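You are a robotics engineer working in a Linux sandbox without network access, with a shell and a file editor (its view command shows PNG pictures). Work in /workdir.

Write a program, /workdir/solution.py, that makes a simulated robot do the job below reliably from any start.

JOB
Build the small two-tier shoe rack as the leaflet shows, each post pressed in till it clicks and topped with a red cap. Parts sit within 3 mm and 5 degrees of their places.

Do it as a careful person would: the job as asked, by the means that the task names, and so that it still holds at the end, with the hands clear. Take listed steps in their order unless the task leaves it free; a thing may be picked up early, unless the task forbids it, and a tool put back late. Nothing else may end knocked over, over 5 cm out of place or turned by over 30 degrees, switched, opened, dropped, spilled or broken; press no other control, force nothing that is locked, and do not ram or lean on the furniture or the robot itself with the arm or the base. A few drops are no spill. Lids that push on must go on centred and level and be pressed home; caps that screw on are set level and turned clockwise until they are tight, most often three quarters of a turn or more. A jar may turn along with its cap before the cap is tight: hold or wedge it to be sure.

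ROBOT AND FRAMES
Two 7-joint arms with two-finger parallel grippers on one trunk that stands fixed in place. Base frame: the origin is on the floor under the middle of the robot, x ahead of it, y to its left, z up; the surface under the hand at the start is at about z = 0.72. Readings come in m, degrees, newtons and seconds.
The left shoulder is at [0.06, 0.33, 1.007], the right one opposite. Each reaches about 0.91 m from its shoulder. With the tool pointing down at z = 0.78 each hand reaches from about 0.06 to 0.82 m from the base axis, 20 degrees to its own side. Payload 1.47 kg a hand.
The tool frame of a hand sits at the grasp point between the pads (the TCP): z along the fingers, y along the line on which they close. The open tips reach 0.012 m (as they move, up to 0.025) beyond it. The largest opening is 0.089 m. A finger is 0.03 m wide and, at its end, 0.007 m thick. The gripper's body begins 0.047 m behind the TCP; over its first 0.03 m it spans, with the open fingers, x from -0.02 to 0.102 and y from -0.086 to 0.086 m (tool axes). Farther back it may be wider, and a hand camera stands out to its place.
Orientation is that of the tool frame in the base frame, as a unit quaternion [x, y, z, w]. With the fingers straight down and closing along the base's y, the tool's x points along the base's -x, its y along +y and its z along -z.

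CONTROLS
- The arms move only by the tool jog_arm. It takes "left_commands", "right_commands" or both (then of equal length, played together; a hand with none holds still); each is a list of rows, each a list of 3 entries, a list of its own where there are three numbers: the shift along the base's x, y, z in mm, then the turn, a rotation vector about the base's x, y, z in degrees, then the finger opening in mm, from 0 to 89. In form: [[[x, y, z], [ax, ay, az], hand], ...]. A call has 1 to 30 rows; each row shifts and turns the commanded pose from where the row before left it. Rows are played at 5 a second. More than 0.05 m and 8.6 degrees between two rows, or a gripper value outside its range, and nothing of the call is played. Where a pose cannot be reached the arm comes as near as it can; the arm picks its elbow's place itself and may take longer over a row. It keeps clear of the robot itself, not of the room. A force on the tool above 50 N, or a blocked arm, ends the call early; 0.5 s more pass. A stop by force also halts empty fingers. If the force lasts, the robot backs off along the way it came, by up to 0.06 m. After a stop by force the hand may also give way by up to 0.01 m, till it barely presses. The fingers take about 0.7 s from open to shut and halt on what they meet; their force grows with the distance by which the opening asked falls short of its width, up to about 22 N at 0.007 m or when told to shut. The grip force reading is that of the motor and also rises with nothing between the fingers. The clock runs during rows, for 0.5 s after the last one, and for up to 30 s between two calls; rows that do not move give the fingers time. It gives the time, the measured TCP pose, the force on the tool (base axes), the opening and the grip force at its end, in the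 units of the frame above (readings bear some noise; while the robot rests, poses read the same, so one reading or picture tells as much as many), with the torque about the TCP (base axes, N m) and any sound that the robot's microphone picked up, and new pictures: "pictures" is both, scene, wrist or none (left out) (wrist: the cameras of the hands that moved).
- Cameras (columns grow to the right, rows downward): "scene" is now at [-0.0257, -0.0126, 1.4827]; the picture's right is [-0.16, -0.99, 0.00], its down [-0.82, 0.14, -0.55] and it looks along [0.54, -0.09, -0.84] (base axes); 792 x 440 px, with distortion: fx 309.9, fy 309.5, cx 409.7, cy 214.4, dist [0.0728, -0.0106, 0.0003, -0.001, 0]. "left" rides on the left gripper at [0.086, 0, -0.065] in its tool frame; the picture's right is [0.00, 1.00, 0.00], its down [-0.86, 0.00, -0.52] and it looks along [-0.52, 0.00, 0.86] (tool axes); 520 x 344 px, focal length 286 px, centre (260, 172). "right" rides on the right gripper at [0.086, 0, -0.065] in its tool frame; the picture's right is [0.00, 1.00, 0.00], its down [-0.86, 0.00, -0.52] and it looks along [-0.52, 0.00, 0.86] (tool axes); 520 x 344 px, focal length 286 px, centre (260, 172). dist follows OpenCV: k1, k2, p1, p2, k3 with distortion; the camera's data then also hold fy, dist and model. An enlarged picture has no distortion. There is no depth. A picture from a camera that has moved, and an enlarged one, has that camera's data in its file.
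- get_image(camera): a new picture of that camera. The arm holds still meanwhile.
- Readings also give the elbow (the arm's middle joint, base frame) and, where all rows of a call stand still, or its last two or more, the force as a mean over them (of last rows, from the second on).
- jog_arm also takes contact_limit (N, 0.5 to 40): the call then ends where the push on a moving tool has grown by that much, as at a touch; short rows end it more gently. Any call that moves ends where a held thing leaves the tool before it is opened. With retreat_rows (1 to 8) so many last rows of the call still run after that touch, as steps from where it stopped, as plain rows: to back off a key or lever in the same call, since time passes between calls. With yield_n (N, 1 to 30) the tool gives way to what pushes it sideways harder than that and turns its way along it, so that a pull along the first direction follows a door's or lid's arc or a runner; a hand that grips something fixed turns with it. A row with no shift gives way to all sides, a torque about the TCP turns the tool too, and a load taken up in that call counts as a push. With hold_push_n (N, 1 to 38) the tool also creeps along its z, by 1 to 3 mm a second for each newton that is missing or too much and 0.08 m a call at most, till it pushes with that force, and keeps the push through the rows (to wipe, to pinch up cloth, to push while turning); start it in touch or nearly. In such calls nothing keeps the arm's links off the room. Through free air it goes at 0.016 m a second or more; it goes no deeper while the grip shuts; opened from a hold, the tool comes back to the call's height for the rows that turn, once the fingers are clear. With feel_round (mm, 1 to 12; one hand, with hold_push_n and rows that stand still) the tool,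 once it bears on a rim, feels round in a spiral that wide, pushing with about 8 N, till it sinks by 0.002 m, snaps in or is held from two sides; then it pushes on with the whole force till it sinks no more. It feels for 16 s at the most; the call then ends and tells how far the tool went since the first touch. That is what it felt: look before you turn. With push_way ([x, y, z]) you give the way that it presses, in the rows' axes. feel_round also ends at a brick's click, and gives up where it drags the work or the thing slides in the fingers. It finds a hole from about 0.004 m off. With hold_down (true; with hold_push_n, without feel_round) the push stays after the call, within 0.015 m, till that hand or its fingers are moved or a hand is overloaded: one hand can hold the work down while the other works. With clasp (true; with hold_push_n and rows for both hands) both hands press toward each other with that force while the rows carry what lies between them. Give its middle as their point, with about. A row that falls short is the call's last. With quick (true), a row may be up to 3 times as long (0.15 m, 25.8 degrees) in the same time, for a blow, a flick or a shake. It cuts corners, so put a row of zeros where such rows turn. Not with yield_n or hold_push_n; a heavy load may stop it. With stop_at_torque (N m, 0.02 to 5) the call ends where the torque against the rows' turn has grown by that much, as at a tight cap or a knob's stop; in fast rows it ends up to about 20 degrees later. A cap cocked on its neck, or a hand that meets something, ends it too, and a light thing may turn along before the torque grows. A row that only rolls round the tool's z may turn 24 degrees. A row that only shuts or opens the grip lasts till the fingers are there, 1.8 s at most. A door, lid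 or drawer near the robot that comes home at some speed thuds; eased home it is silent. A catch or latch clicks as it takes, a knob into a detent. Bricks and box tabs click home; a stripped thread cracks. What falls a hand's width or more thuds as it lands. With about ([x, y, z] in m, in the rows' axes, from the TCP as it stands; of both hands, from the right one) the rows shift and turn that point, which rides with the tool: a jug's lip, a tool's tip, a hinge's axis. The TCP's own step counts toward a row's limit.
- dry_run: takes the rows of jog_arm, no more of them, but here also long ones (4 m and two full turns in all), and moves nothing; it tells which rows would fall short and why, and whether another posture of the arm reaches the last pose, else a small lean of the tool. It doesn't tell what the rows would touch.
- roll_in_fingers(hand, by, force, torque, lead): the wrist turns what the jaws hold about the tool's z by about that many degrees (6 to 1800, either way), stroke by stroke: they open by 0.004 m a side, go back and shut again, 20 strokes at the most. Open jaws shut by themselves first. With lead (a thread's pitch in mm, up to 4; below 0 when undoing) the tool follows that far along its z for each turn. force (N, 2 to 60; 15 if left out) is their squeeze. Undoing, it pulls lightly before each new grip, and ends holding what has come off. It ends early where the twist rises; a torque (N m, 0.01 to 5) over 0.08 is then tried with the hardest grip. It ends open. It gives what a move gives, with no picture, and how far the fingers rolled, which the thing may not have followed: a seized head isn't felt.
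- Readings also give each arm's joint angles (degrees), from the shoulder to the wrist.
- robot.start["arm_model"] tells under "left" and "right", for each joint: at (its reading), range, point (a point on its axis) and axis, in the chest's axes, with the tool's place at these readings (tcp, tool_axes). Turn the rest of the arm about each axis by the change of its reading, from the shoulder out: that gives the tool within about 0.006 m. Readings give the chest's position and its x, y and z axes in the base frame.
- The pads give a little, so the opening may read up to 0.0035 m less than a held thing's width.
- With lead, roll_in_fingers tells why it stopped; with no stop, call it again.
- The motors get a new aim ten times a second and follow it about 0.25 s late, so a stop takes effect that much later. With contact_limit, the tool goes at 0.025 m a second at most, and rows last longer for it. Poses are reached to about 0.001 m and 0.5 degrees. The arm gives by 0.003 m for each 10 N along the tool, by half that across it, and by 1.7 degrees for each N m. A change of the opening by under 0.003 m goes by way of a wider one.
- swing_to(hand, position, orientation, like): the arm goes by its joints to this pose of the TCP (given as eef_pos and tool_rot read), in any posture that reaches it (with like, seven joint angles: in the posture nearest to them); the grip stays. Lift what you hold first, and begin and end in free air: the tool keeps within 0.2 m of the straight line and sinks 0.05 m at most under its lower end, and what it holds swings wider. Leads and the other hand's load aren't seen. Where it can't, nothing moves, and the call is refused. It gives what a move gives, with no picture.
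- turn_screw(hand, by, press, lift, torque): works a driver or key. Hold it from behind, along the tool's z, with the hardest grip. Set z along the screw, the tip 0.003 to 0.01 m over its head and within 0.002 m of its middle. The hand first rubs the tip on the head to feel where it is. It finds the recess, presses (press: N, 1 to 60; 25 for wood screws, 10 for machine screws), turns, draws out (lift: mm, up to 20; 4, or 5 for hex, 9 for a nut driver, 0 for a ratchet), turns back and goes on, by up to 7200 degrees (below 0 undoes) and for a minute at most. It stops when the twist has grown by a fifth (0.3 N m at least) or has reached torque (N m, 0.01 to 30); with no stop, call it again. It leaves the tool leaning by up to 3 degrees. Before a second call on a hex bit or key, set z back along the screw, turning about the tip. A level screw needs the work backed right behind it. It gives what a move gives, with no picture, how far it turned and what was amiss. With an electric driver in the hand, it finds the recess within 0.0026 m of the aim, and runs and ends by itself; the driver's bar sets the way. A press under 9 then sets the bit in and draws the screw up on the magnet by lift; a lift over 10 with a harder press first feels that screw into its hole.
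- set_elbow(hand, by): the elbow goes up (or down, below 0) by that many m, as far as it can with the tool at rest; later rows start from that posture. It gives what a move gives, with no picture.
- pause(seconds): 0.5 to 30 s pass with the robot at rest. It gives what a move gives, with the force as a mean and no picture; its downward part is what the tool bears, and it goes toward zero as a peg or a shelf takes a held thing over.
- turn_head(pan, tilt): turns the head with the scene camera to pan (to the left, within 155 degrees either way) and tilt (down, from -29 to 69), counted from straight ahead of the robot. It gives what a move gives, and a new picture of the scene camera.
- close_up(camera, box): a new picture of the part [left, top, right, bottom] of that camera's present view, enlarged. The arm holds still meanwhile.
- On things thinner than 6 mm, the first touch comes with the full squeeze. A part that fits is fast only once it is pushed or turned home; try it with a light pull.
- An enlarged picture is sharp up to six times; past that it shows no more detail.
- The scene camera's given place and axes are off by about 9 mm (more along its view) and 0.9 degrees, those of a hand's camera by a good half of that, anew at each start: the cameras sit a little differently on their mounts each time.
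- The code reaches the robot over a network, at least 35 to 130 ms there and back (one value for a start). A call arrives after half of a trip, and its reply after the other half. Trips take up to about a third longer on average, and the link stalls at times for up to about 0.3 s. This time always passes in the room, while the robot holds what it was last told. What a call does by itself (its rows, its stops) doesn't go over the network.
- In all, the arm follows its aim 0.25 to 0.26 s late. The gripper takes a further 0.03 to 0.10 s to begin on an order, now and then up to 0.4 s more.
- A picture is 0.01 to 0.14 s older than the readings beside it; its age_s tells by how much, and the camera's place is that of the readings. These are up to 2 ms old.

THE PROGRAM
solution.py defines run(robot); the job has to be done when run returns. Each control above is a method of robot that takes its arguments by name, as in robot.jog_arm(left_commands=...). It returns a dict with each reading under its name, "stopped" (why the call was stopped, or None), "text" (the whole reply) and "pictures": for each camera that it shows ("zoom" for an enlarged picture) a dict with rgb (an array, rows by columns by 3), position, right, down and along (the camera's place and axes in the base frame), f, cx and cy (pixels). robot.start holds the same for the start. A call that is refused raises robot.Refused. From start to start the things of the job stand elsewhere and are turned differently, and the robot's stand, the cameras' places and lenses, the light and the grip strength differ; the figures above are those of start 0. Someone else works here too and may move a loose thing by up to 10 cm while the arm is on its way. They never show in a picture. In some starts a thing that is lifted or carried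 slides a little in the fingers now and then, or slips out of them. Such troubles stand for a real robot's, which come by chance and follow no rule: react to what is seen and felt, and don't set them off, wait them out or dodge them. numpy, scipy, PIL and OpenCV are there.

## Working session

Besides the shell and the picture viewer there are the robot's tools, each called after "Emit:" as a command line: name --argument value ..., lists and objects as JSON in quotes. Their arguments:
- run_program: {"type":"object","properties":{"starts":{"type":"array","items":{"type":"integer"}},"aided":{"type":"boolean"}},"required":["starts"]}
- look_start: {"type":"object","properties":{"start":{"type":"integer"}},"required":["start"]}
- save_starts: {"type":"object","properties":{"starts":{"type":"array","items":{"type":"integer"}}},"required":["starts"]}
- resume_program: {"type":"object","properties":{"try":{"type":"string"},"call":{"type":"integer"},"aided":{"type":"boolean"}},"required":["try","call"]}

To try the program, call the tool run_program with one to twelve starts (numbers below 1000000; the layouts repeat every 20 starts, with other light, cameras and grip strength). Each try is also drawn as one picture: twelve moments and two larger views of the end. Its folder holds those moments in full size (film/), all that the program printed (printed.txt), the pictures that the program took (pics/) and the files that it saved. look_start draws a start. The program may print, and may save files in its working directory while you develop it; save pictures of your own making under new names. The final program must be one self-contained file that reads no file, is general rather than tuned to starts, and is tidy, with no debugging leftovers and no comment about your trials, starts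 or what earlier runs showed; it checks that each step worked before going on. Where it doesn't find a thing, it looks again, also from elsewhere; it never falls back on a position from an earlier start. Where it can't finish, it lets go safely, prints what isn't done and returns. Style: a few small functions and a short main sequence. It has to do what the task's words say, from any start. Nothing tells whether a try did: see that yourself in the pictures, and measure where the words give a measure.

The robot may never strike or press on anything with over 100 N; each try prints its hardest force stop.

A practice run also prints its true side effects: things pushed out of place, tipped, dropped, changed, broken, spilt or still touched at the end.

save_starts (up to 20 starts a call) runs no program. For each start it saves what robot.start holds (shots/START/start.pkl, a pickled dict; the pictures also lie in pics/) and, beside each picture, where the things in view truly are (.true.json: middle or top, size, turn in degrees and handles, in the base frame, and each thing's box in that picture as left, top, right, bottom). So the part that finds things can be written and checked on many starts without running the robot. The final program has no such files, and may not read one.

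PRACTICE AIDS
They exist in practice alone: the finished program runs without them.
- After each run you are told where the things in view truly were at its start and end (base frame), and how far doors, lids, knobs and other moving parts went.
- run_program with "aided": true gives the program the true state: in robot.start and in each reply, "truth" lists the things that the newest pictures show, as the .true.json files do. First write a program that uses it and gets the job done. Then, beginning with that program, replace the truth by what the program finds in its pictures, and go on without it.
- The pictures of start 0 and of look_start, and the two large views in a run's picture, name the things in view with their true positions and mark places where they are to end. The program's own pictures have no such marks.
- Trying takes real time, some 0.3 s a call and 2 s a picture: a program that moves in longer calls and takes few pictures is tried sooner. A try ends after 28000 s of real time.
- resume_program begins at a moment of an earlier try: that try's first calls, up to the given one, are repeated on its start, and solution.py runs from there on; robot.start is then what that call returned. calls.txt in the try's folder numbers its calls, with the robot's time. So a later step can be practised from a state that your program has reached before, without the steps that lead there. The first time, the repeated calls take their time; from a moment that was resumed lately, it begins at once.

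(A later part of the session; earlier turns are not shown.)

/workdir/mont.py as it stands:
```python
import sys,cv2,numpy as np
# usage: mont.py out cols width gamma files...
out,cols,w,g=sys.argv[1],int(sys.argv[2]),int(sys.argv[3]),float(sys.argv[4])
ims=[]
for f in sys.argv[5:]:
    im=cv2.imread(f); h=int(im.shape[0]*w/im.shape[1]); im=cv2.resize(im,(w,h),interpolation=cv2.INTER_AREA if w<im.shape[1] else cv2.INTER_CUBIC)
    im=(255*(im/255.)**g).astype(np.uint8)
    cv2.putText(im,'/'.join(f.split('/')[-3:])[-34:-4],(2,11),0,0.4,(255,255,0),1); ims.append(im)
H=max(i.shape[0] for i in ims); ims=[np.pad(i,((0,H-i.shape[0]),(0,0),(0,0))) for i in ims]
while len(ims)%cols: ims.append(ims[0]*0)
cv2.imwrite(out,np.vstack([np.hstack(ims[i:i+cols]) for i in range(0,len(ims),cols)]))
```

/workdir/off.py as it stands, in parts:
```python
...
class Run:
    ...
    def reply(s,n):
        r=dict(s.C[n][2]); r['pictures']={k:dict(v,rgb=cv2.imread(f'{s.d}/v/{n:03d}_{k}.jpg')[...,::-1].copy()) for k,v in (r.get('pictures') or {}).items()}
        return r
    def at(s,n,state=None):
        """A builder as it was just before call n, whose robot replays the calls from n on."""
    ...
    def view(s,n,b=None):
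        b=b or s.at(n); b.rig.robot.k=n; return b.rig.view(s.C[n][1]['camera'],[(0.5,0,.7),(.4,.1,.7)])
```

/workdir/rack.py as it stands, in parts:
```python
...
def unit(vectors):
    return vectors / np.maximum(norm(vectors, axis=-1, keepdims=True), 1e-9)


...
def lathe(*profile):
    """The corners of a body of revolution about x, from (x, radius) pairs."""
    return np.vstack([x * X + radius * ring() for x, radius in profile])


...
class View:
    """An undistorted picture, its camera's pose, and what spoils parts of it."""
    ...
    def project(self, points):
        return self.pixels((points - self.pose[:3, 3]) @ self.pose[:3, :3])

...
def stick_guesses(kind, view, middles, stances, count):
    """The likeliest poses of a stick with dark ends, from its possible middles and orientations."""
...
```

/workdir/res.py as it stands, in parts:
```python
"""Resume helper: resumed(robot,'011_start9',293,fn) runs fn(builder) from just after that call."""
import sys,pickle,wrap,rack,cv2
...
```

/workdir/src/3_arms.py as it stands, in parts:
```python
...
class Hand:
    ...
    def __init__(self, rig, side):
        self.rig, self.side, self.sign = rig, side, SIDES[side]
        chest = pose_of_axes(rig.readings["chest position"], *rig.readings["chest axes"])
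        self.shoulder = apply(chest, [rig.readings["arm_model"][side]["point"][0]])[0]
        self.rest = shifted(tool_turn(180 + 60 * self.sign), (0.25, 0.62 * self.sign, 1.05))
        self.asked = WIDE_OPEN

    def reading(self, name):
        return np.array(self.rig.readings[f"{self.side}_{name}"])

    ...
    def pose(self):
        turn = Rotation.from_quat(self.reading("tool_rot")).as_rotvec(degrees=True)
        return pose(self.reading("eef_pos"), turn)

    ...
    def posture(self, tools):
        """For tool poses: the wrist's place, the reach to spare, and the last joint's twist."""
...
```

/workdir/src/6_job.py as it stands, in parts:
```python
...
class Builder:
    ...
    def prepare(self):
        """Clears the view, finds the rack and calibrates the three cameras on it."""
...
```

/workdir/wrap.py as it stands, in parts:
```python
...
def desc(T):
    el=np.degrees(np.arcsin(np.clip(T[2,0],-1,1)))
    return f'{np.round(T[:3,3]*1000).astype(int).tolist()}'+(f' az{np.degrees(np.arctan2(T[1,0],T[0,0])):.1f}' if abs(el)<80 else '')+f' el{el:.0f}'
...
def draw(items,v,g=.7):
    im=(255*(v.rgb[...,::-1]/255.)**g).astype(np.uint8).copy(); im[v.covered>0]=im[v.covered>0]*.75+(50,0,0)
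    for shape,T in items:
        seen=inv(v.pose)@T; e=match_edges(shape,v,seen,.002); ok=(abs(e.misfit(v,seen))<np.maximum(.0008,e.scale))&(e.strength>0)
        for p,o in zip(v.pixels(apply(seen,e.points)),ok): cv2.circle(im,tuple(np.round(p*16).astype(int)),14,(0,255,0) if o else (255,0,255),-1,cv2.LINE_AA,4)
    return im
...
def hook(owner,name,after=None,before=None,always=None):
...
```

Emit:
run_program --starts '[6,7,8,10,11,12,13,14,15,16,17,19]' --aided true

```text
start 6: the program ran to its end; ended at 706 s after 510 calls; force stops 0; side effects: none; picture: runs/016_start6/film.png
truly, at the start (base frame, m): notched rail middle [0.46, -0.24, 0.742], turned -90.0 degrees; notched rail middle [0.537, -0.47, 0.742], turned -96.0 degrees; steel rod middle [0.44, 0.186, 0.747], turned 0.0 degrees; steel rod middle [0.44, 0.236, 0.747], turned 0.0 degrees; steel rod middle [0.44, 0.286, 0.747], turned 0.0 degrees; steel rod middle [0.44, 0.336, 0.747], turned 0.0 degrees; red end cap middle [0.283, 0.061, 0.742], turned 178.0 degrees; red end cap middle [0.304, -0.283, 0.742], turned 41.0 degrees; red end cap middle [0.317, 0.144, 0.742], turned 143.0 degrees; red end cap middle [0.287, -0.185, 0.742], turned 57.0 degrees; round post middle [0.34, -0.375, 0.813], turned -90.0 degrees; round post middle [0.41, -0.375, 0.813], turned -90.0 degrees; round post middle [0.48, -0.375, 0.813], turned -90.0 degrees; round post middle [0.55, -0.375, 0.813], turned -90.0 degrees; lower tier middle [0.47, -0.03, 0.752], turned -90.0 degrees; shoe rack work board middle [0.44, -0.03, 0.734], turned -90.0 degrees
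truly, at the end (base frame, m): notched rail middle [0.471, 0.11, 0.894], turned -90.0 degrees; notched rail middle [0.47, -0.17, 0.894], turned 90.0 degrees; steel rod middle [0.404, -0.031, 0.898], turned -90.0 degrees; steel rod middle [0.536, -0.031, 0.897], turned -90.0 degrees; steel rod middle [0.492, -0.031, 0.898], turned -90.0 degrees; steel rod middle [0.448, -0.031, 0.898], turned -90.0 degrees; red end cap middle [0.577, 0.109, 0.917], turned -62.0 degrees; red end cap middle [0.366, 0.11, 0.917], turned 26.0 degrees; red end cap middle [0.365, -0.17, 0.917], turned -19.0 degrees; red end cap middle [0.575, -0.17, 0.917], turned -2.0 degrees; round post middle [0.366, 0.11, 0.838], turned -46.0 degrees; round post middle [0.365, -0.17, 0.838], turned -45.0 degrees; round post middle [0.576, 0.109, 0.838], turned -45.0 degrees; round post middle [0.575, -0.171, 0.838], turned -30.0 degrees
The shoe rack is built.

start 7: the program ran to its end; ended at 764 s after 539 calls; force stops 0; side effects: none; picture: runs/016_start7/film.png
truly, at the start (base frame, m): notched rail middle [0.41, -0.14, 0.742], turned -90.0 degrees; notched rail middle [0.469, -0.227, 0.742], turned 89.0 degrees; steel rod middle [0.39, 0.286, 0.747], turned 0.0 degrees; steel rod middle [0.39, 0.336, 0.747], turned 0.0 degrees; steel rod middle [0.39, 0.386, 0.747], turned 0.0 degrees; steel rod middle [0.39, 0.436, 0.747], turned 0.0 degrees; red end cap middle [0.232, -0.147, 0.742], turned 178.0 degrees; red end cap middle [0.241, 0.211, 0.742], turned -179.0 degrees; red end cap middle [0.29, -0.228, 0.742], turned 38.0 degrees; red end cap middle [0.266, 0.032, 0.742], turned -69.0 degrees; round post middle [0.29, -0.275, 0.813], turned -90.0 degrees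; round post middle [0.36, -0.275, 0.813], turned -90.0 degrees; round post middle [0.43, -0.275, 0.813], turned -90.0 degrees; round post middle [0.5, -0.275, 0.813], turned -90.0 degrees; lower tier middle [0.42, 0.07, 0.752], turned -90.0 degrees; shoe rack work board middle [0.39, 0.07, 0.734], turned -90.0 degrees
truly, at the end (base frame, m): notched rail middle [0.421, 0.209, 0.894], turned -90.0 degrees; notched rail middle [0.42, -0.071, 0.894], turned 90.0 degrees; steel rod middle [0.355, 0.069, 0.897], turned -90.0 degrees; steel rod middle [0.486, 0.069, 0.897], turned -90.0 degrees; steel rod middle [0.442, 0.069, 0.898], turned -90.0 degrees; steel rod middle [0.399, 0.069, 0.898], turned -90.0 degrees; red end cap middle [0.316, 0.21, 0.917], turned -106.0 degrees; red end cap middle [0.315, -0.071, 0.917], turned 137.0 degrees; red end cap middle [0.525, -0.07, 0.917], turned 9.0 degrees; red end cap middle [0.526, 0.21, 0.917], turned 36.0 degrees; round post middle [0.525, 0.209, 0.838], turned -90.0 degrees; round post middle [0.315, 0.21, 0.838], turned -89.0 degrees; round post middle [0.315, -0.07, 0.838], turned -30.0 degrees; round post middle [0.525, -0.071, 0.838], turned -29.0 degrees; yellow duster middle [0.535, -0.498, 0.74], its own corners [[0.58, -0.402, 0.73], [0.55, -0.488, 0.72], [0.507, -0.59, 0.729], [0.526, -0.608, 0.747]], 19% lying open
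The shoe rack is built.

start 8: the program ran to its end; ended at 784 s after 557 calls; force stops 0; side effects: none; picture: runs/016_start8/film.png
truly, at the start (base frame, m): notched rail middle [0.41, -0.14, 0.742], turned -90.0 degrees; notched rail middle [0.41, -0.205, 0.742], turned 90.0 degrees; steel rod middle [0.39, 0.286, 0.747], turned 0.0 degrees; steel rod middle [0.39, 0.336, 0.747], turned 0.0 degrees; steel rod middle [0.39, 0.386, 0.747], turned 0.0 degrees; steel rod middle [0.39, 0.436, 0.747], turned 0.0 degrees; red end cap middle [0.227, 0.155, 0.742], turned -1.0 degrees; red end cap middle [0.252, 0.061, 0.742], turned 152.0 degrees; red end cap middle [0.251, 0.006, 0.742], turned -5.0 degrees; red end cap middle [0.298, -0.319, 0.742], turned 162.0 degrees; round post middle [0.29, -0.275, 0.813], turned -90.0 degrees; round post middle [0.36, -0.275, 0.813], turned -90.0 degrees; round post middle [0.43, -0.275, 0.813], turned -90.0 degrees; round post middle [0.5, -0.275, 0.813], turned -90.0 degrees; leaflet middle [0.683, 0.02, 0.853], turned -86.0 degrees; lower tier middle [0.42, 0.07, 0.752], turned -90.0 degrees
truly, at the end (base frame, m): notched rail middle [0.421, 0.21, 0.894], turned -90.0 degrees; notched rail middle [0.422, -0.07, 0.894], turned 90.0 degrees; steel rod middle [0.356, 0.07, 0.898], turned -90.0 degrees; steel rod middle [0.487, 0.069, 0.898], turned -90.0 degrees; steel rod middle [0.443, 0.069, 0.898], turned -90.0 degrees; steel rod middle [0.399, 0.07, 0.897], turned -90.0 degrees; red end cap middle [0.526, 0.21, 0.917], turned 44.0 degrees; red end cap middle [0.316, 0.21, 0.917], turned -148.0 degrees; red end cap middle [0.526, -0.07, 0.917], turned -65.0 degrees; red end cap middle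 [0.317, -0.071, 0.917], turned -94.0 degrees; round post middle [0.526, 0.21, 0.838], turned -90.0 degrees; round post middle [0.316, 0.21, 0.838], turned -14.0 degrees; round post middle [0.317, -0.07, 0.838], turned -29.0 degrees; round post middle [0.527, -0.07, 0.838], turned -105.0 degrees; yellow duster middle [0.535, -0.498, 0.74], its own corners [[0.58, -0.402, 0.73], [0.55, -0.488, 0.72], [0.507, -0.59, 0.729], [0.526, -0.608, 0.747]], 19% lying open
Trying again: the fingers met something beside a cap.
Trying again: the fingers met something beside a cap.
The shoe rack is built.

start 10: the program ran to its end; ended at 171 s after 83 calls; force stops 0; side effects: none; picture: runs/016_start10/film.png
truly, at the start (base frame, m): notched rail middle [0.41, -0.19, 0.742], turned -90.0 degrees; notched rail middle [0.353, -0.254, 0.742], turned -100.0 degrees; steel rod middle [0.39, 0.236, 0.747], turned 0.0 degrees; steel rod middle [0.39, 0.286, 0.747], turned 0.0 degrees; steel rod middle [0.39, 0.336, 0.747], turned 0.0 degrees; steel rod middle [0.39, 0.386, 0.747], turned 0.0 degrees; red end cap middle [0.391, 0.452, 0.742], turned -49.0 degrees; red end cap middle [0.245, -0.066, 0.742], turned -109.0 degrees; red end cap middle [0.308, 0.2, 0.742], turned 80.0 degrees; red end cap middle [0.229, 0.132, 0.742], turned -50.0 degrees; round post middle [0.29, -0.325, 0.813], turned -90.0 degrees; round post middle [0.36, -0.325, 0.813], turned -90.0 degrees; round post middle [0.43, -0.325, 0.813], turned -90.0 degrees; round post middle [0.5, -0.325, 0.813], turned -90.0 degrees; lower tier middle [0.42, 0.02, 0.752], turned -90.0 degrees; shoe rack work board middle [0.39, 0.02, 0.734], turned -90.0 degrees
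truly, at the end (base frame, m): notched rail middle [0.41, -0.19, 0.742], turned -90.0 degrees; notched rail middle [0.353, -0.254, 0.742], turned -100.0 degrees; steel rod middle [0.39, 0.236, 0.747], turned 0.0 degrees; steel rod middle [0.39, 0.286, 0.747], turned 0.0 degrees; steel rod middle [0.39, 0.336, 0.747], turned 0.0 degrees; steel rod middle [0.39, 0.386, 0.747], turned 0.0 degrees; red end cap middle [0.391, 0.452, 0.742], turned -49.0 degrees; red end cap middle [0.245, -0.066, 0.742], turned -109.0 degrees; red end cap middle [0.308, 0.2, 0.742], turned 80.0 degrees; red end cap middle [0.229, 0.132, 0.742], turned -50.0 degrees; round post middle [0.29, -0.325, 0.813], turned -90.0 degrees; round post middle [0.36, -0.325, 0.813], turned -90.0 degrees; round post middle [0.43, -0.325, 0.813], turned -90.0 degrees; round post middle [0.5, -0.325, 0.813], turned -90.0 degrees; yellow duster middle [0.535, -0.548, 0.74], its own corners [[0.58, -0.452, 0.73], [0.55, -0.538, 0.72], [0.507, -0.64, 0.729], [0.525, -0.658, 0.747]], 19% lying open
Trying again: the arm was stopped on its way.
Trying again: the arm was stopped on its way.
Trying again: the arm was stopped on its way.
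Trying again: the arm was stopped on its way.
Trying again: the arm was stopped on its way.
Trying again: the arm was stopped on its way.
Trying again: the arm was stopped on its way.
Trying again: the arm was stopped on its way.
Stopped: the arm was stopped on its way.
Not fitted: 4 post(s), 2 rail(s), 4 rod(s), 4 cap(s)

start 11: the program ran to its end; ended at 698 s after 514 calls; force stops 0; side effects: none; picture: runs/016_start11/film.png
truly, at the start (base frame, m): notched rail middle [0.41, -0.19, 0.742], turned -90.0 degrees; notched rail middle [0.474, -0.241, 0.742], turned -91.0 degrees; steel rod middle [0.39, 0.236, 0.747], turned 0.0 degrees; steel rod middle [0.39, 0.286, 0.747], turned 0.0 degrees; steel rod middle [0.39, 0.336, 0.747], turned 0.0 degrees; steel rod middle [0.39, 0.386, 0.747], turned 0.0 degrees; red end cap middle [0.258, 0.067, 0.742], turned 104.0 degrees; red end cap middle [0.248, 0.179, 0.742], turned 24.0 degrees; red end cap middle [0.228, 0.12, 0.742], turned -168.0 degrees; red end cap middle [0.237, -0.198, 0.742], turned 144.0 degrees; round post middle [0.29, -0.325, 0.813], turned -90.0 degrees; round post middle [0.36, -0.325, 0.813], turned -90.0 degrees; round post middle [0.43, -0.325, 0.813], turned -90.0 degrees; round post middle [0.5, -0.325, 0.813], turned -90.0 degrees; lower tier middle [0.42, 0.02, 0.752], turned -90.0 degrees; shoe rack work board middle [0.39, 0.02, 0.734], turned -90.0 degrees
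truly, at the end (base frame, m): notched rail middle [0.422, -0.12, 0.894], turned 91.0 degrees; notched rail middle [0.42, 0.16, 0.894], turned -90.0 degrees; steel rod middle [0.355, 0.018, 0.897], turned -90.0 degrees; steel rod middle [0.487, 0.02, 0.898], turned -90.0 degrees; steel rod middle [0.443, 0.019, 0.898], turned -90.0 degrees; steel rod middle [0.399, 0.019, 0.898], turned -90.0 degrees; red end cap middle [0.525, 0.161, 0.917], turned 164.0 degrees; red end cap middle [0.318, -0.121, 0.917], turned 172.0 degrees; red end cap middle [0.315, 0.159, 0.917], turned -48.0 degrees; red end cap middle [0.527, -0.119, 0.917], turned 131.0 degrees; round post middle [0.315, 0.159, 0.838], turned -14.0 degrees; round post middle [0.317, -0.121, 0.838], turned -44.0 degrees; round post middle [0.525, 0.161, 0.838], turned -120.0 degrees; round post middle [0.527, -0.119, 0.838], turned -30.0 degrees; yellow duster middle [0.535, -0.548, 0.74], its own corners [[0.58, -0.452, 0.73], [0.55, -0.538, 0.72], [0.507, -0.64, 0.729], [0.526, -0.658, 0.747]], 19% lying open
The shoe rack is built.

start 12: the program ran to its end; ended at 751 s after 538 calls; force stops 0; side effects: none; picture: runs/016_start12/film.png
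truly, at the start (base frame, m): notched rail middle [0.41, -0.19, 0.742], turned -90.0 degrees; notched rail middle [0.41, -0.255, 0.742], turned 90.0 degrees; steel rod middle [0.39, 0.236, 0.747], turned 0.0 degrees; steel rod middle [0.39, 0.286, 0.747], turned 0.0 degrees; steel rod middle [0.39, 0.336, 0.747], turned 0.0 degrees; steel rod middle [0.39, 0.386, 0.747], turned 0.0 degrees; red end cap middle [0.242, -0.125, 0.742], turned 27.0 degrees; red end cap middle [0.237, 0.025, 0.742], turned -14.0 degrees; red end cap middle [0.227, -0.209, 0.742], turned 111.0 degrees; red end cap middle [0.224, -0.022, 0.742], turned -10.0 degrees; round post middle [0.29, -0.325, 0.813], turned -90.0 degrees; round post middle [0.36, -0.325, 0.813], turned -90.0 degrees; round post middle [0.43, -0.325, 0.813], turned -90.0 degrees; round post middle [0.5, -0.325, 0.813], turned -90.0 degrees; lower tier middle [0.42, 0.02, 0.752], turned -90.0 degrees; shoe rack work board middle [0.39, 0.02, 0.734], turned -90.0 degrees
truly, at the end (base frame, m): notched rail middle [0.42, 0.161, 0.894], turned -90.0 degrees; notched rail middle [0.42, -0.119, 0.894], turned 90.0 degrees; steel rod middle [0.354, 0.02, 0.897], turned -90.0 degrees; steel rod middle [0.486, 0.02, 0.898], turned -90.0 degrees; steel rod middle [0.442, 0.02, 0.897], turned -90.0 degrees; steel rod middle [0.398, 0.021, 0.897], turned -90.0 degrees; red end cap middle [0.315, -0.119, 0.917], turned 73.0 degrees; red end cap middle [0.525, 0.161, 0.917], turned 61.0 degrees; red end cap middle [0.525, -0.119, 0.917], turned 161.0 degrees; red end cap middle [0.315, 0.161, 0.917], turned 65.0 degrees; round post middle [0.315, 0.161, 0.838], turned -60.0 degrees; round post middle [0.315, -0.119,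 0.838], turned -75.0 degrees; round post middle [0.525, 0.161, 0.838], turned -45.0 degrees; round post middle [0.525, -0.119, 0.838], turned -14.0 degrees; yellow duster middle [0.535, -0.548, 0.74], its own corners [[0.58, -0.452, 0.73], [0.55, -0.538, 0.72], [0.507, -0.64, 0.729], [0.526, -0.658, 0.747]], 19% lying open
Trying again: a rail is not in the fingers.
Trying again: a cap is not in the fingers.
The shoe rack is built.

start 13: the program ran to its end; ended at 833 s after 561 calls; force stops 0; side effects: none; picture: runs/016_start13/film.png
truly, at the start (base frame, m): notched rail middle [0.61, -0.19, 0.742], turned -90.0 degrees; notched rail middle [0.543, -0.395, 0.742], turned -76.0 degrees; steel rod middle [0.59, 0.236, 0.747], turned 0.0 degrees; steel rod middle [0.59, 0.286, 0.747], turned 0.0 degrees; steel rod middle [0.59, 0.336, 0.747], turned 0.0 degrees; steel rod middle [0.59, 0.386, 0.747], turned 0.0 degrees; red end cap middle [0.473, 0.062, 0.742], turned -132.0 degrees; red end cap middle [0.429, -0.179, 0.742], turned -115.0 degrees; red end cap middle [0.436, 0.015, 0.742], turned -27.0 degrees; red end cap middle [0.445, -0.086, 0.742], turned 46.0 degrees; round post middle [0.49, -0.325, 0.813], turned -90.0 degrees; round post middle [0.56, -0.325, 0.813], turned -90.0 degrees; round post middle [0.63, -0.325, 0.813], turned -90.0 degrees; round post middle [0.7, -0.325, 0.813], turned -90.0 degrees; lower tier middle [0.62, 0.02, 0.752], turned -90.0 degrees; shoe rack work board middle [0.59, 0.02, 0.734], turned -90.0 degrees
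truly, at the end (base frame, m): notched rail middle [0.621, -0.119, 0.894], turned 90.0 degrees; notched rail middle [0.619, 0.161, 0.894], turned -90.0 degrees; steel rod middle [0.554, 0.02, 0.897], turned -90.0 degrees; steel rod middle [0.686, 0.02, 0.897], turned -90.0 degrees; steel rod middle [0.642, 0.02, 0.898], turned -90.0 degrees; steel rod middle [0.597, 0.02, 0.897], turned -90.0 degrees; red end cap middle [0.514, 0.16, 0.917], turned 34.0 degrees; red end cap middle [0.725, -0.119, 0.917], turned -115.0 degrees; red end cap middle [0.725, 0.161, 0.917], turned 4.0 degrees; red end cap middle [0.516, -0.12, 0.917], turned -74.0 degrees; round post middle [0.724, 0.161, 0.838], turned -44.0 degrees; round post middle [0.514, 0.16, 0.838], turned -45.0 degrees; round post middle [0.726, -0.119, 0.838], turned -149.0 degrees; round post middle [0.516, -0.12, 0.838], turned -30.0 degrees
Trying again: a post is not where it was.
Trying again: the rack is not to be seen.
Trying again: the rack is not to be seen.
Trying again: the rack is not to be seen.
The shoe rack is built.

start 14: the program ran to its end; ended at 729 s after 528 calls; force stops 0; side effects: none; picture: runs/016_start14/film.png
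truly, at the start (base frame, m): notched rail middle [0.51, -0.19, 0.742], turned -90.0 degrees; notched rail middle [0.629, -0.248, 0.742], turned 95.0 degrees; steel rod middle [0.49, 0.236, 0.747], turned 0.0 degrees; steel rod middle [0.49, 0.286, 0.747], turned 0.0 degrees; steel rod middle [0.49, 0.336, 0.747], turned 0.0 degrees; steel rod middle [0.49, 0.386, 0.747], turned 0.0 degrees; red end cap middle [0.61, 0.198, 0.742], turned 179.0 degrees; red end cap middle [0.328, 0.058, 0.742], turned 144.0 degrees; red end cap middle [0.329, -0.256, 0.742], turned -90.0 degrees; red end cap middle [0.355, 0.177, 0.742], turned 61.0 degrees; round post middle [0.39, -0.325, 0.813], turned -90.0 degrees; round post middle [0.46, -0.325, 0.813], turned -90.0 degrees; round post middle [0.53, -0.325, 0.813], turned -90.0 degrees; round post middle [0.6, -0.325, 0.813], turned -90.0 degrees; lower tier middle [0.52, 0.02, 0.752], turned -90.0 degrees; shoe rack work board middle [0.49, 0.02, 0.734], turned -90.0 degrees
truly, at the end (base frame, m): notched rail middle [0.521, 0.159, 0.894], turned -90.0 degrees; notched rail middle [0.521, -0.121, 0.894], turned 90.0 degrees; steel rod middle [0.455, 0.019, 0.898], turned -90.0 degrees; steel rod middle [0.587, 0.019, 0.898], turned -90.0 degrees; steel rod middle [0.543, 0.018, 0.898], turned -90.0 degrees; steel rod middle [0.499, 0.019, 0.898], turned -90.0 degrees; red end cap middle [0.416, -0.12, 0.917], turned 88.0 degrees; red end cap middle [0.626, 0.159, 0.917], turned -172.0 degrees; red end cap middle [0.416, 0.159, 0.917], turned -106.0 degrees; red end cap middle [0.625, -0.121, 0.917], turned -149.0 degrees; round post middle [0.626, 0.159, 0.838], turned -45.0 degrees; round post middle [0.416, 0.16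, 0.838], turned -75.0 degrees; round post middle [0.415, -0.12, 0.838], turned -90.0 degrees; round post middle [0.625, -0.121, 0.838], turned -45.0 degrees
The shoe rack is built.

start 15: the program ran to its end; ended at 740 s after 512 calls; force stops 0; side effects: none; picture: runs/016_start15/film.png
truly, at the start (base frame, m): notched rail middle [0.46, -0.09, 0.742], turned -90.0 degrees; notched rail middle [0.46, -0.155, 0.742], turned 90.0 degrees; steel rod middle [0.44, 0.336, 0.747], turned 0.0 degrees; steel rod middle [0.44, 0.386, 0.747], turned 0.0 degrees; steel rod middle [0.44, 0.436, 0.747], turned 0.0 degrees; steel rod middle [0.44, 0.486, 0.747], turned 0.0 degrees; red end cap middle [0.288, 0.295, 0.742], turned -60.0 degrees; red end cap middle [0.282, 0.2, 0.742], turned 0.0 degrees; red end cap middle [0.346, 0.303, 0.742], turned -95.0 degrees; red end cap middle [0.28, -0.155, 0.742], turned -102.0 degrees; round post middle [0.34, -0.225, 0.813], turned -90.0 degrees; round post middle [0.41, -0.225, 0.813], turned -90.0 degrees; round post middle [0.48, -0.225, 0.813], turned -90.0 degrees; round post middle [0.55, -0.225, 0.813], turned -90.0 degrees; lower tier middle [0.47, 0.12, 0.752], turned -90.0 degrees; shoe rack work board middle [0.44, 0.12, 0.734], turned -90.0 degrees
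truly, at the end (base frame, m): notched rail middle [0.472, 0.259, 0.894], turned -90.0 degrees; notched rail middle [0.47, -0.02, 0.894], turned 90.0 degrees; steel rod middle [0.405, 0.119, 0.897], turned -90.0 degrees; steel rod middle [0.537, 0.119, 0.898], turned -90.0 degrees; steel rod middle [0.493, 0.12, 0.898], turned -90.0 degrees; steel rod middle [0.449, 0.119, 0.898], turned -90.0 degrees; red end cap middle [0.367, 0.26, 0.917], turned 0.0 degrees; red end cap middle [0.576, 0.259, 0.917], turned 45.0 degrees; red end cap middle [0.366, -0.02, 0.917], turned 163.0 degrees; red end cap middle [0.576, -0.02, 0.917], turned -148.0 degrees; round post middle [0.366, 0.26, 0.838], turned -90.0 degrees; round post middle [0.576, 0.259, 0.838], turned -45.0 degrees; round post middle [0.366, -0.02, 0.838], turned -45.0 degrees; round post middle [0.576, -0.021, 0.838], turned -120.0 degrees
The shoe rack is built.

start 16: the program ran to its end; ended at 735 s after 529 calls; force stops 0; side effects: none; picture: runs/016_start16/film.png
truly, at the start (base frame, m): notched rail middle [0.51, -0.14, 0.742], turned -90.0 degrees; notched rail middle [0.51, -0.205, 0.742], turned 90.0 degrees; steel rod middle [0.49, 0.286, 0.747], turned 0.0 degrees; steel rod middle [0.49, 0.336, 0.747], turned 0.0 degrees; steel rod middle [0.49, 0.386, 0.747], turned 0.0 degrees; steel rod middle [0.49, 0.436, 0.747], turned 0.0 degrees; red end cap middle [0.353, 0.149, 0.742], turned -176.0 degrees; red end cap middle [0.356, 0.008, 0.742], turned 105.0 degrees; red end cap middle [0.335, 0.053, 0.742], turned 54.0 degrees; red end cap middle [0.36, -0.176, 0.742], turned 131.0 degrees; round post middle [0.39, -0.275, 0.813], turned -90.0 degrees; round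 post middle [0.46, -0.275, 0.813], turned -90.0 degrees; round post middle [0.53, -0.275, 0.813], turned -90.0 degrees; round post middle [0.6, -0.275, 0.813], turned -90.0 degrees; yellow duster middle [0.635, -0.498, 0.74], its own corners [[0.68, -0.402, 0.73], [0.65, -0.488, 0.72], [0.607, -0.589, 0.729], [0.626, -0.608, 0.747]], 19% lying open; lower tier middle [0.52, 0.07, 0.752], turned -90.0 degrees
truly, at the end (base frame, m): notched rail middle [0.52, 0.21, 0.894], turned -90.0 degrees; notched rail middle [0.521, -0.07, 0.894], turned 90.0 degrees; steel rod middle [0.455, 0.069, 0.898], turned -90.0 degrees; steel rod middle [0.587, 0.071, 0.898], turned -90.0 degrees; steel rod middle [0.543, 0.071, 0.898], turned -90.0 degrees; steel rod middle [0.499, 0.069, 0.898], turned -90.0 degrees; red end cap middle [0.415, 0.21, 0.917], turned -11.0 degrees; red end cap middle [0.416, -0.07, 0.917], turned 15.0 degrees; red end cap middle [0.625, 0.211, 0.917], turned 102.0 degrees; red end cap middle [0.626, -0.069, 0.917], turned 102.0 degrees; round post middle [0.625, 0.211, 0.838], turned -45.0 degrees; round post middle [0.415, 0.21, 0.838], turned -29.0 degrees; round post middle [0.416, -0.07, 0.838], turned -90.0 degrees; round post middle [0.626, -0.069, 0.838], turned -30.0 degrees
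The shoe rack is built.

start 17: the program ran to its end; ended at 718 s after 511 calls; force stops 0; side effects: none; picture: runs/016_start17/film.png
truly, at the start (base frame, m): notched rail middle [0.51, -0.19, 0.742], turned -90.0 degrees; notched rail middle [0.633, -0.259, 0.742], turned 83.0 degrees; steel rod middle [0.49, 0.236, 0.747], turned 0.0 degrees; steel rod middle [0.49, 0.286, 0.747], turned 0.0 degrees; steel rod middle [0.49, 0.336, 0.747], turned 0.0 degrees; steel rod middle [0.49, 0.386, 0.747], turned 0.0 degrees; red end cap middle [0.363, -0.134, 0.742], turned 41.0 degrees; red end cap middle [0.356, -0.039, 0.742], turned 145.0 degrees; red end cap middle [0.369, 0.098, 0.742], turned 15.0 degrees; red end cap middle [0.336, -0.223, 0.742], turned -79.0 degrees; round post middle [0.39, -0.325, 0.813], turned -90.0 degrees; round post middle [0.46, -0.325, 0.813], turned -90.0 degrees; round post middle [0.53, -0.325, 0.813], turned -90.0 degrees; round post middle [0.6, -0.325, 0.813], turned -90.0 degrees; lower tier middle [0.52, 0.02, 0.752], turned -90.0 degrees; shoe rack work board middle [0.49, 0.02, 0.734], turned -90.0 degrees
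truly, at the end (base frame, m): notched rail middle [0.52, 0.16, 0.894], turned -90.0 degrees; notched rail middle [0.521, -0.12, 0.894], turned 90.0 degrees; steel rod middle [0.454, 0.019, 0.898], turned -90.0 degrees; steel rod middle [0.586, 0.02, 0.898], turned -90.0 degrees; steel rod middle [0.542, 0.02, 0.898], turned -90.0 degrees; steel rod middle [0.498, 0.019, 0.898], turned -90.0 degrees; red end cap middle [0.417, -0.12, 0.917], turned -127.0 degrees; red end cap middle [0.625, 0.161, 0.917], turned -125.0 degrees; red end cap middle [0.626, -0.119, 0.917], turned -180.0 degrees; red end cap middle [0.415, 0.159, 0.917], turned -93.0 degrees; round post middle [0.625, 0.16, 0.838], turned -44.0 degrees; round post middle [0.415, 0.16, 0.838], turned 0.0 degrees; round post middle [0.416, -0.12, 0.838], turned -90.0 degrees; round post middle [0.626, -0.12, 0.838], turned -105.0 degrees
The shoe rack is built.

start 19: the program ran to its end; ended at 735 s after 509 calls; force stops 0; side effects: none; picture: runs/016_start19/film.png
truly, at the start (base frame, m): notched rail middle [0.461, -0.199, 0.742], turned 93.0 degrees; notched rail middle [0.399, -0.333, 0.742], turned -85.0 degrees; steel rod middle [0.44, 0.286, 0.747], turned 0.0 degrees; steel rod middle [0.44, 0.336, 0.747], turned 0.0 degrees; steel rod middle [0.44, 0.386, 0.747], turned 0.0 degrees; steel rod middle [0.44, 0.436, 0.747], turned 0.0 degrees; red end cap middle [0.274, 0.19, 0.742], turned -7.0 degrees; red end cap middle [0.301, 0.09, 0.742], turned -166.0 degrees; red end cap middle [0.281, -0.06, 0.742], turned 10.0 degrees; red end cap middle [0.294, -0.19, 0.742], turned -169.0 degrees; round post middle [0.34, -0.275, 0.813], turned -90.0 degrees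; round post middle [0.41, -0.275, 0.813], turned -90.0 degrees; round post middle [0.48, -0.275, 0.813], turned -90.0 degrees; round post middle [0.55, -0.275, 0.813], turned -90.0 degrees; lower tier middle [0.47, 0.07, 0.752], turned -90.0 degrees; shoe rack work board middle [0.44, 0.07, 0.734], turned -90.0 degrees
truly, at the end (base frame, m): notched rail middle [0.469, 0.21, 0.894], turned -90.0 degrees; notched rail middle [0.471, -0.07, 0.894], turned 90.0 degrees; steel rod middle [0.404, 0.069, 0.898], turned -90.0 degrees; steel rod middle [0.536, 0.07, 0.898], turned -90.0 degrees; steel rod middle [0.492, 0.07, 0.898], turned -90.0 degrees; steel rod middle [0.448, 0.069, 0.898], turned -90.0 degrees; red end cap middle [0.364, 0.209, 0.917], turned 129.0 degrees; red end cap middle [0.574, 0.211, 0.917], turned -106.0 degrees; red end cap middle [0.366, -0.07, 0.917], turned -18.0 degrees; red end cap middle [0.576, -0.069, 0.917], turned 161.0 degrees; round post middle [0.574, 0.211, 0.838], turned -89.0 degrees; round post middle [0.364, 0.209, 0.838], turned -90.0 degrees; round post middle [0.366, -0.07, 0.838], turned -105.0 degrees; round post middle [0.576, -0.069, 0.838], turned -105.0 degrees
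The shoe rack is built.
```

```bash
cd /workdir; for d in runs/016*; do echo $d $(grep -c SETBACK $d/log.txt) $(tail -1 $d/log.txt); done
```

```text
runs/016_start10 9 83 171 END real 220 cpu 32
runs/016_start11 0 514 698 END real 1061 cpu 51
runs/016_start12 2 538 751 END real 1118 cpu 59
runs/016_start13 4 561 833 END real 1225 cpu 66
runs/016_start14 0 528 729 END real 1090 cpu 52
runs/016_start15 0 512 740 END real 1084 cpu 51
runs/016_start16 0 529 734 END real 1112 cpu 51
runs/016_start17 0 511 718 END real 1075 cpu 53
runs/016_start19 0 509 735 END real 1091 cpu 51
runs/016_start6 0 510 705 END real 1055 cpu 54
runs/016_start7 0 539 764 END real 1105 cpu 54
runs/016_start8 2 557 784 END real 1127 cpu 55
```

```bash
cd /workdir && ./lg.sh 016_start10 0 60 14; ./lg.sh 016_start13 | grep -v review; ./lg.sh 016_start8 | grep -v review; ./lg.sh 016_start12 | grep -v review
```

```text
== runs/016_start10
 7 11 leaflet [546,-441,720] az-12.2 el-30 0.24
 9 22 ! jog_arm left hand out of reach,approached as far as the arm can: row 30 (row 30: the arm would meet the other arm; short by 0.007 m and 2.0 de
 10 23 ! jog_arm left hand out of reach,approached as far as the arm can: row 1 (row 1: the arm would meet the other arm; short by 0.025 m and 7.0 deg
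 10 23 short left [11.6,181.3,17.2] 53.3 J[50,4,28,109,-12,71,-74]
 10 23 SETBACK the arm was stopped on its way
 16 29 leaflet [576,-294,721] az-5.2 el-25 0.24
 18 39 ! jog_arm left hand out of reach,approached as far as the arm can: row 30 (row 30: the arm would meet the other arm; short by 0.009 m and 2.0 d
 19 40 ! jog_arm left hand out of reach,approached as far as the arm can: row 1 (row 1: the arm would meet the other arm; short by 0.025 m and 7.0 deg
 19 40 short left [10.9,181.8,14.8] 53.6 J[50,4,29,109,-12,72,-74]
 19 40 SETBACK the arm was stopped on its way
 25 46 leaflet [570,-316,720] az-10.9 el-26 0.24
 28 58 ! jog_arm left hand out of reach,approached as far as the arm can: row 1 (row 1: the arm would meet the other arm; short by 0.024 m and 7.0 deg
 28 58 short left [13.5,176.7,15.1] 50.9 J[50,5,28,108,-12,71,-76]
 28 58 SETBACK the arm was stopped on its way
== runs/016_start13
 34 70 cal 0.92 [620.0,20.5,729.2] [620,20,729] az0.4 el-0 err[0.0,0.5,-1.8] {'l': [-5.8,0.7,2.4],'r': [-2.9,-0.2,1.3],'s': [-0.3,-4.5,9.6]}
 58 123 held 0.94 0.95 slid [-1.1,-0.2,-0.0] -0.1 err[-0.4,-0.3,-3.5] t1 yaw165 tilt24
 72 139 set True [0.3,-0.5,-0.8] F[-2.7,0.9,9.3] conf 0.91 err[-0.5,0.7,-2.2] rack [0.6,-0.6]
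106 182 set True [0.2,0.0,0.3] F[-2.1,-3.0,9.3] conf 0.96 err[0.1,0.2,-2.8] rack [1.4,0.8]
110 193 SETBACK a post is not where it was
110 193 post 2 right 1.25 [703,-324,812] el90 yaw180 tilt12 look 0.09 err[2.7,0.9,-1.3]
114 200 survey scene +post[704,-323] missing [0,0,0,0]
119 209 PICK post 2 right 1.31 [630,-325,811] el90 yaw255 tilt12 look 0.96 err[-0.2,-0.1,-1.6]
133 226 follow 0.67 err[-1.1,0.2,-2.5]
148 243 follow 0.64 err[-0.3,0.1,-2.5]
148 243 set True [0.5,0.2,1.8] F[-4.3,-1.1,9.3] conf 0.86 err[1.9,1.9,-2.9] rack [-0.3,-0.4]
152 253 PICK post 3 right 0.74 [700,-325,811] el89 yaw180 tilt-0 look 0.66 err[0.3,0.2,-1.9]
167 270 held 0.76 0.95 slid [0.5,-0.5,-0.8] 0.4 err[0.0,0.2,-1.7] yaw241 tilt0
181 286 set True [-1.3,0.8,0.4] F[-4.0,-2.2,8.2] conf 0.96 err[0.7,-0.1,-2.5] rack [-0.9,0.5]
189 299 PICK rail 0 right 2.34 [543,-395,740] az-165.9 el-0 yaw194 tilt24 look 0.88 err[-0.1,-0.2,-2.2] y-76
197 310 touch 759.7 4
204 320 SETBACK the rack is not to be seen
204 320 held 0.99 slid [-0.0,-0.0,0.0] -0.0 err[-0.2,-0.2,-2.5] y-90 yaw180 tilt24
210 336 touch 761.1 3
222 352 PICK rail 0 right 2.54 [543,-396,740] az-165.6 el-0 yaw194 tilt24 look 0.96 err[-0.2,-0.1,-2.3] y-76
230 362 touch 759.9 4
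237 371 follow 0.62 err[-1.3,-0.0,-1.5]
238 371 held 0.98 0.97 slid [0.2,-0.4,0.8] 0.0 err[1.2,-0.0,-2.5] y-89 t1 yaw180 tilt24
244 379 touch 944.5 5
245 381 pressed on 16.7 {}
246 383 pressed on 14.8 {}
257 396 PICK rail 1 right 0.98 [610,-190,741] az-179.5 el-0 yaw180 tilt-0 look 0.90 err[-0.1,0.4,-1.5] y-90
263 406 touch 755.8 4
271 417 held 0.76 0.93 slid [0.5,0.3,2.8] 2.4 err[1.0,0.3,-4.2] y90 yaw1 tilt0
278 426 touch 936.5 6
279 427 pressed on 17.6 {}
280 429 pressed on 6.9 {}
297 454 PICK rod 0 left 1.17 [589,286,745] az0.2 el-0 yaw180 tilt-0 look 0.78 err[-0.6,0.1,-1.7] y0
311 474 held 0.84 slid [-0.3,-0.2,-0.9] 0.6 err[0.7,0.9,-2.0] y-89 yaw91 tilt0 roll-15
314 480 touch 914.6 3
315 482 pressed on 7.4 {}
322 490 set True [0.3,-0.7,0.4] F[-3.2,0.4,4.4] conf 0.62 err[0.5,1.4,-2.3] y-90 rack [0.2,-0.3]
354 535 set True [-0.2,-0.5,0.0] F[-3.2,0.2,4.5] conf 0.60 err[0.1,1.4,-2.3] y-89 rack [-0.2,0.2]
370 561 held 0.81 slid [-0.0,-0.1,0.9] 0.0 err[0.8,0.4,-2.5] y-89 yaw91 tilt0 roll-15
384 578 set True [0.1,-0.7,-0.7] F[-1.1,0.7,4.1] conf 0.74 err[0.3,1.9,-2.1] y-89 rack [-1.0,0.6]
== runs/016_start8
489 691 touch 765.5 4
491 694 SETBACK the fingers met something beside a cap
507 715 touch 772.2 4
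509 718 SETBACK the fingers met something beside a cap
535 760 touch 943.2 8
557 784 END real 1127 cpu 55
== runs/016_start12
215 312 ! jog_arm heard: thud | stopped in row 4 (right hand): the held thing left the tool; the commanded pose is now the measured one
215 312 short right [-4.6,-54.1,-0.8] 0.5 J[14,-16,9,133,2,63,21]
215 312 SETBACK a rail is not in the fingers
218 315 survey scene +rail[412,-256]0 missing [0,0,0,0]
301 430 held 0.98 slid [-0.1,0.2,4.7] 0.4 err[0.0,0.4,-0.3] y-90 yaw90 tilt0 roll-15
308 440 touch 914.6 4
465 656 SETBACK a cap is not in the fingers
468 659 survey scene +cap[228,-200] missing [0,0,0,0]
538 751 END real 1118 cpu 59
```

```bash
cd /workdir && cat > t1.py <<'F'
from off import *
R=Run('016_start10'); b=R.at(1)
def fr(r,bb,v,m):
    print(r,desc(bb.rack),LAST['s']); 
    bars=stick_guesses(RAIL,v,m,LYING,8); print([desc(x) for x in bars])
    cv2.imwrite('/tmp/a0.jpg',draw([(TIER,bb.rack)],v,1))
hook(Bench,'find_rack',fr)
try: b.prepare()
except Exception as e: print(e)
F
python3 t1.py 2>&1 | cut -c1-400 | head -4; python3 mont.py m.jpg 2 690 0.8 /tmp/a0.jpg runs/016_start13/v/203_zoom.jpg runs/016_start13/dbg_237_fol0.jpg runs/016_start13/dbg_237_fol1.jpg; sed -n 203,205p runs/016_start13/calls.txt
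```

```text
True [320, -387, 731] az-9.9 el0 0.82051283
['[403, -189, 743] az0.0 el0', '[346, -252, 743] az170.0 el0', '[418, -120, 743] az2.0 el0', '[415, 159, 743] az0.0 el0', '[412, 48, 743] az90.0 el0', '[412, -9, 743] az90.0 el0', '[367, 48, 743] az90.0 el0', '[367, -12, 743] az90.0 el0']
  7    0   leaflet [576, -294, 720] az-5.1 el-23 0.25
 10    0     short left [11.5, 181.3, 17.2] 53.3 J[50,4,28,109,-12,71,-74]
203 319.8 s close_up
204 319.9 s close_up
205 326.0 s jog_arm
```

View /workdir/m.jpg

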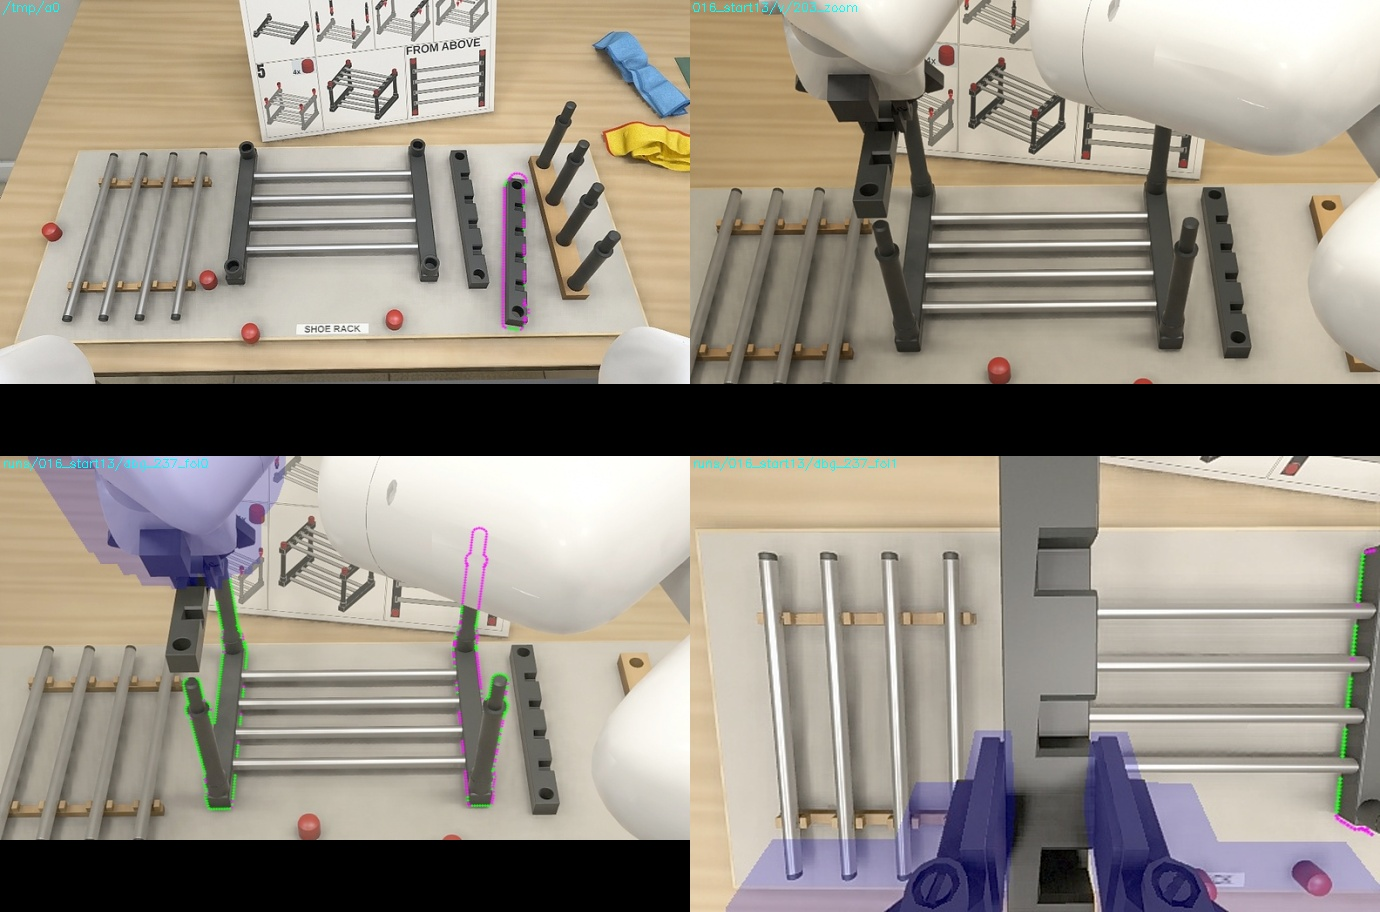

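```bash
cd /workdir && cat > t1.py <<'F'
from off import *
R=Run('016_start13'); M=R.C[0][2]['arm_model']['left']
for k in M: print(k,np.round(M[k],3).tolist())
def ball(r): return lathe(*[(r*np.cos(a),r*np.sin(a)) for a in np.linspace(0,np.pi,7)])
fs=[]
for run,n in (('016_start13',203),('011_start1',317),('012_start9',295),('016_start10',7)):
    R=Run(run)
    if run=='012_start9': R=Run('011_start9'); b=R.at(294); R2=Run('012_start9'); p=R2.reply(295)['pictures']['zoom']; v=View(p,b.rig.mounts['scene'])
    else:
        while R.C[n][1].get('camera')!='scene': n-=1
        b=R.at(n); v=R.view(n,b)
    im=v.rgb[...,::-1].copy()
    for h in b.rig.hands:
        w=h.posture(h.pose)[0]; e=h.reading('elbow'); up=unit(np.cross(w-e,np.cross(e-h.shoulder,w-e)))
        print(run,h.side,np.round(w,3),e,np.round(up,2))
        for off,col in ((0,(0,0,255)),(.04,(0,200,0)),(.08,(255,0,0))):
            body=np.vstack([ball(.05)+w,ball(.05)+e+off*up])
            if ((body-v.pose[:3,3])@v.pose[:3,2]).min()>.02: cv2.polylines(im,[cv2.convexHull(v.project(body).astype(np.int32))],True,col,2)
    cv2.imwrite(f'/tmp/a{len(fs)}.jpg',im); fs.append(1)
F
python3 t1.py; python3 mont.py m.jpg 2 560 1.0 /tmp/a[0-3].jpg
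```

```text
at [39.05, -15.61, -14.54, 124.24, -4.1, 70.94, -153.61]
range [[-175.0, 175.0], [-116.0, 118.0], [-175.0, 175.0], [-3.0, 181.0], [-175.0, 175.0], [-95.0, 178.0], [-175.0, 175.0]]
point [[0.06, 0.33, 0.0], [0.06, 0.33, 0.0], [-0.001, 0.38, 0.282], [0.045, 0.359, 0.296], [0.36, 0.209, 0.257], [0.36, 0.209, 0.257], [0.428, 0.175, 0.16]]
axis [[0.0, 0.0, -1.0], [0.63, 0.777, 0.0], [0.209, -0.17, -0.963], [0.422, 0.904, -0.068], [-0.847, 0.42, 0.327], [0.444, 0.896, 0.0], [0.0, 0.0, 1.0]]Traceback (most recent call last):
  File "/workdir/t1.py", line 3, in <module>
    for k in M: print(k,np.round(M[k],3).tolist())
                        ~~~~~~~~^^^^^^^^
    return _wrapfunc(a, 'round', decimals=decimals, out=out)
    return _wrapit(obj, method, *args, **kwds)
    result = getattr(arr, method)(*args, **kwds)
numpy._core._exceptions._UFuncOutputCastingError: Cannot cast ufunc 'multiply' output from dtype('float64') to dtype('bool') with casting rule 'same_kind'
```

View /workdir/m.jpg

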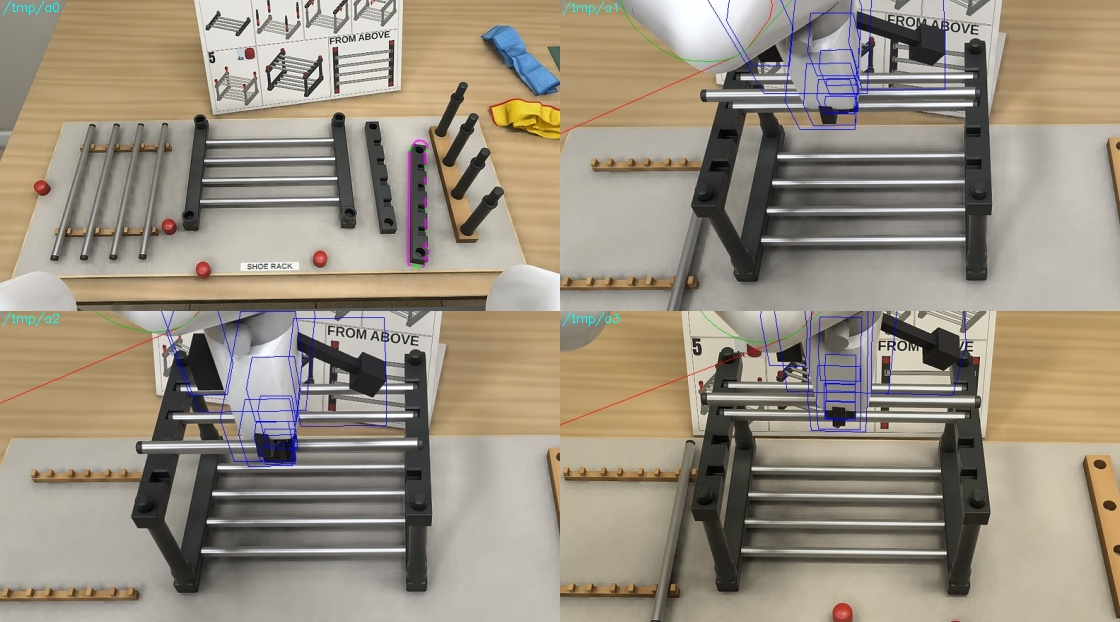

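```bash
cd /workdir && sed -i '/^for k in M/d; s/,(.04,(0,200,0)),(.08,(255,0,0))/,(.075,(255,0,0))/; s/        print(run,h.side.*/        pass/' t1.py && python3 t1.py; python3 mont.py m.jpg 2 560 1.0 /tmp/a[0-3].jpg
```

```text
(no output)
```

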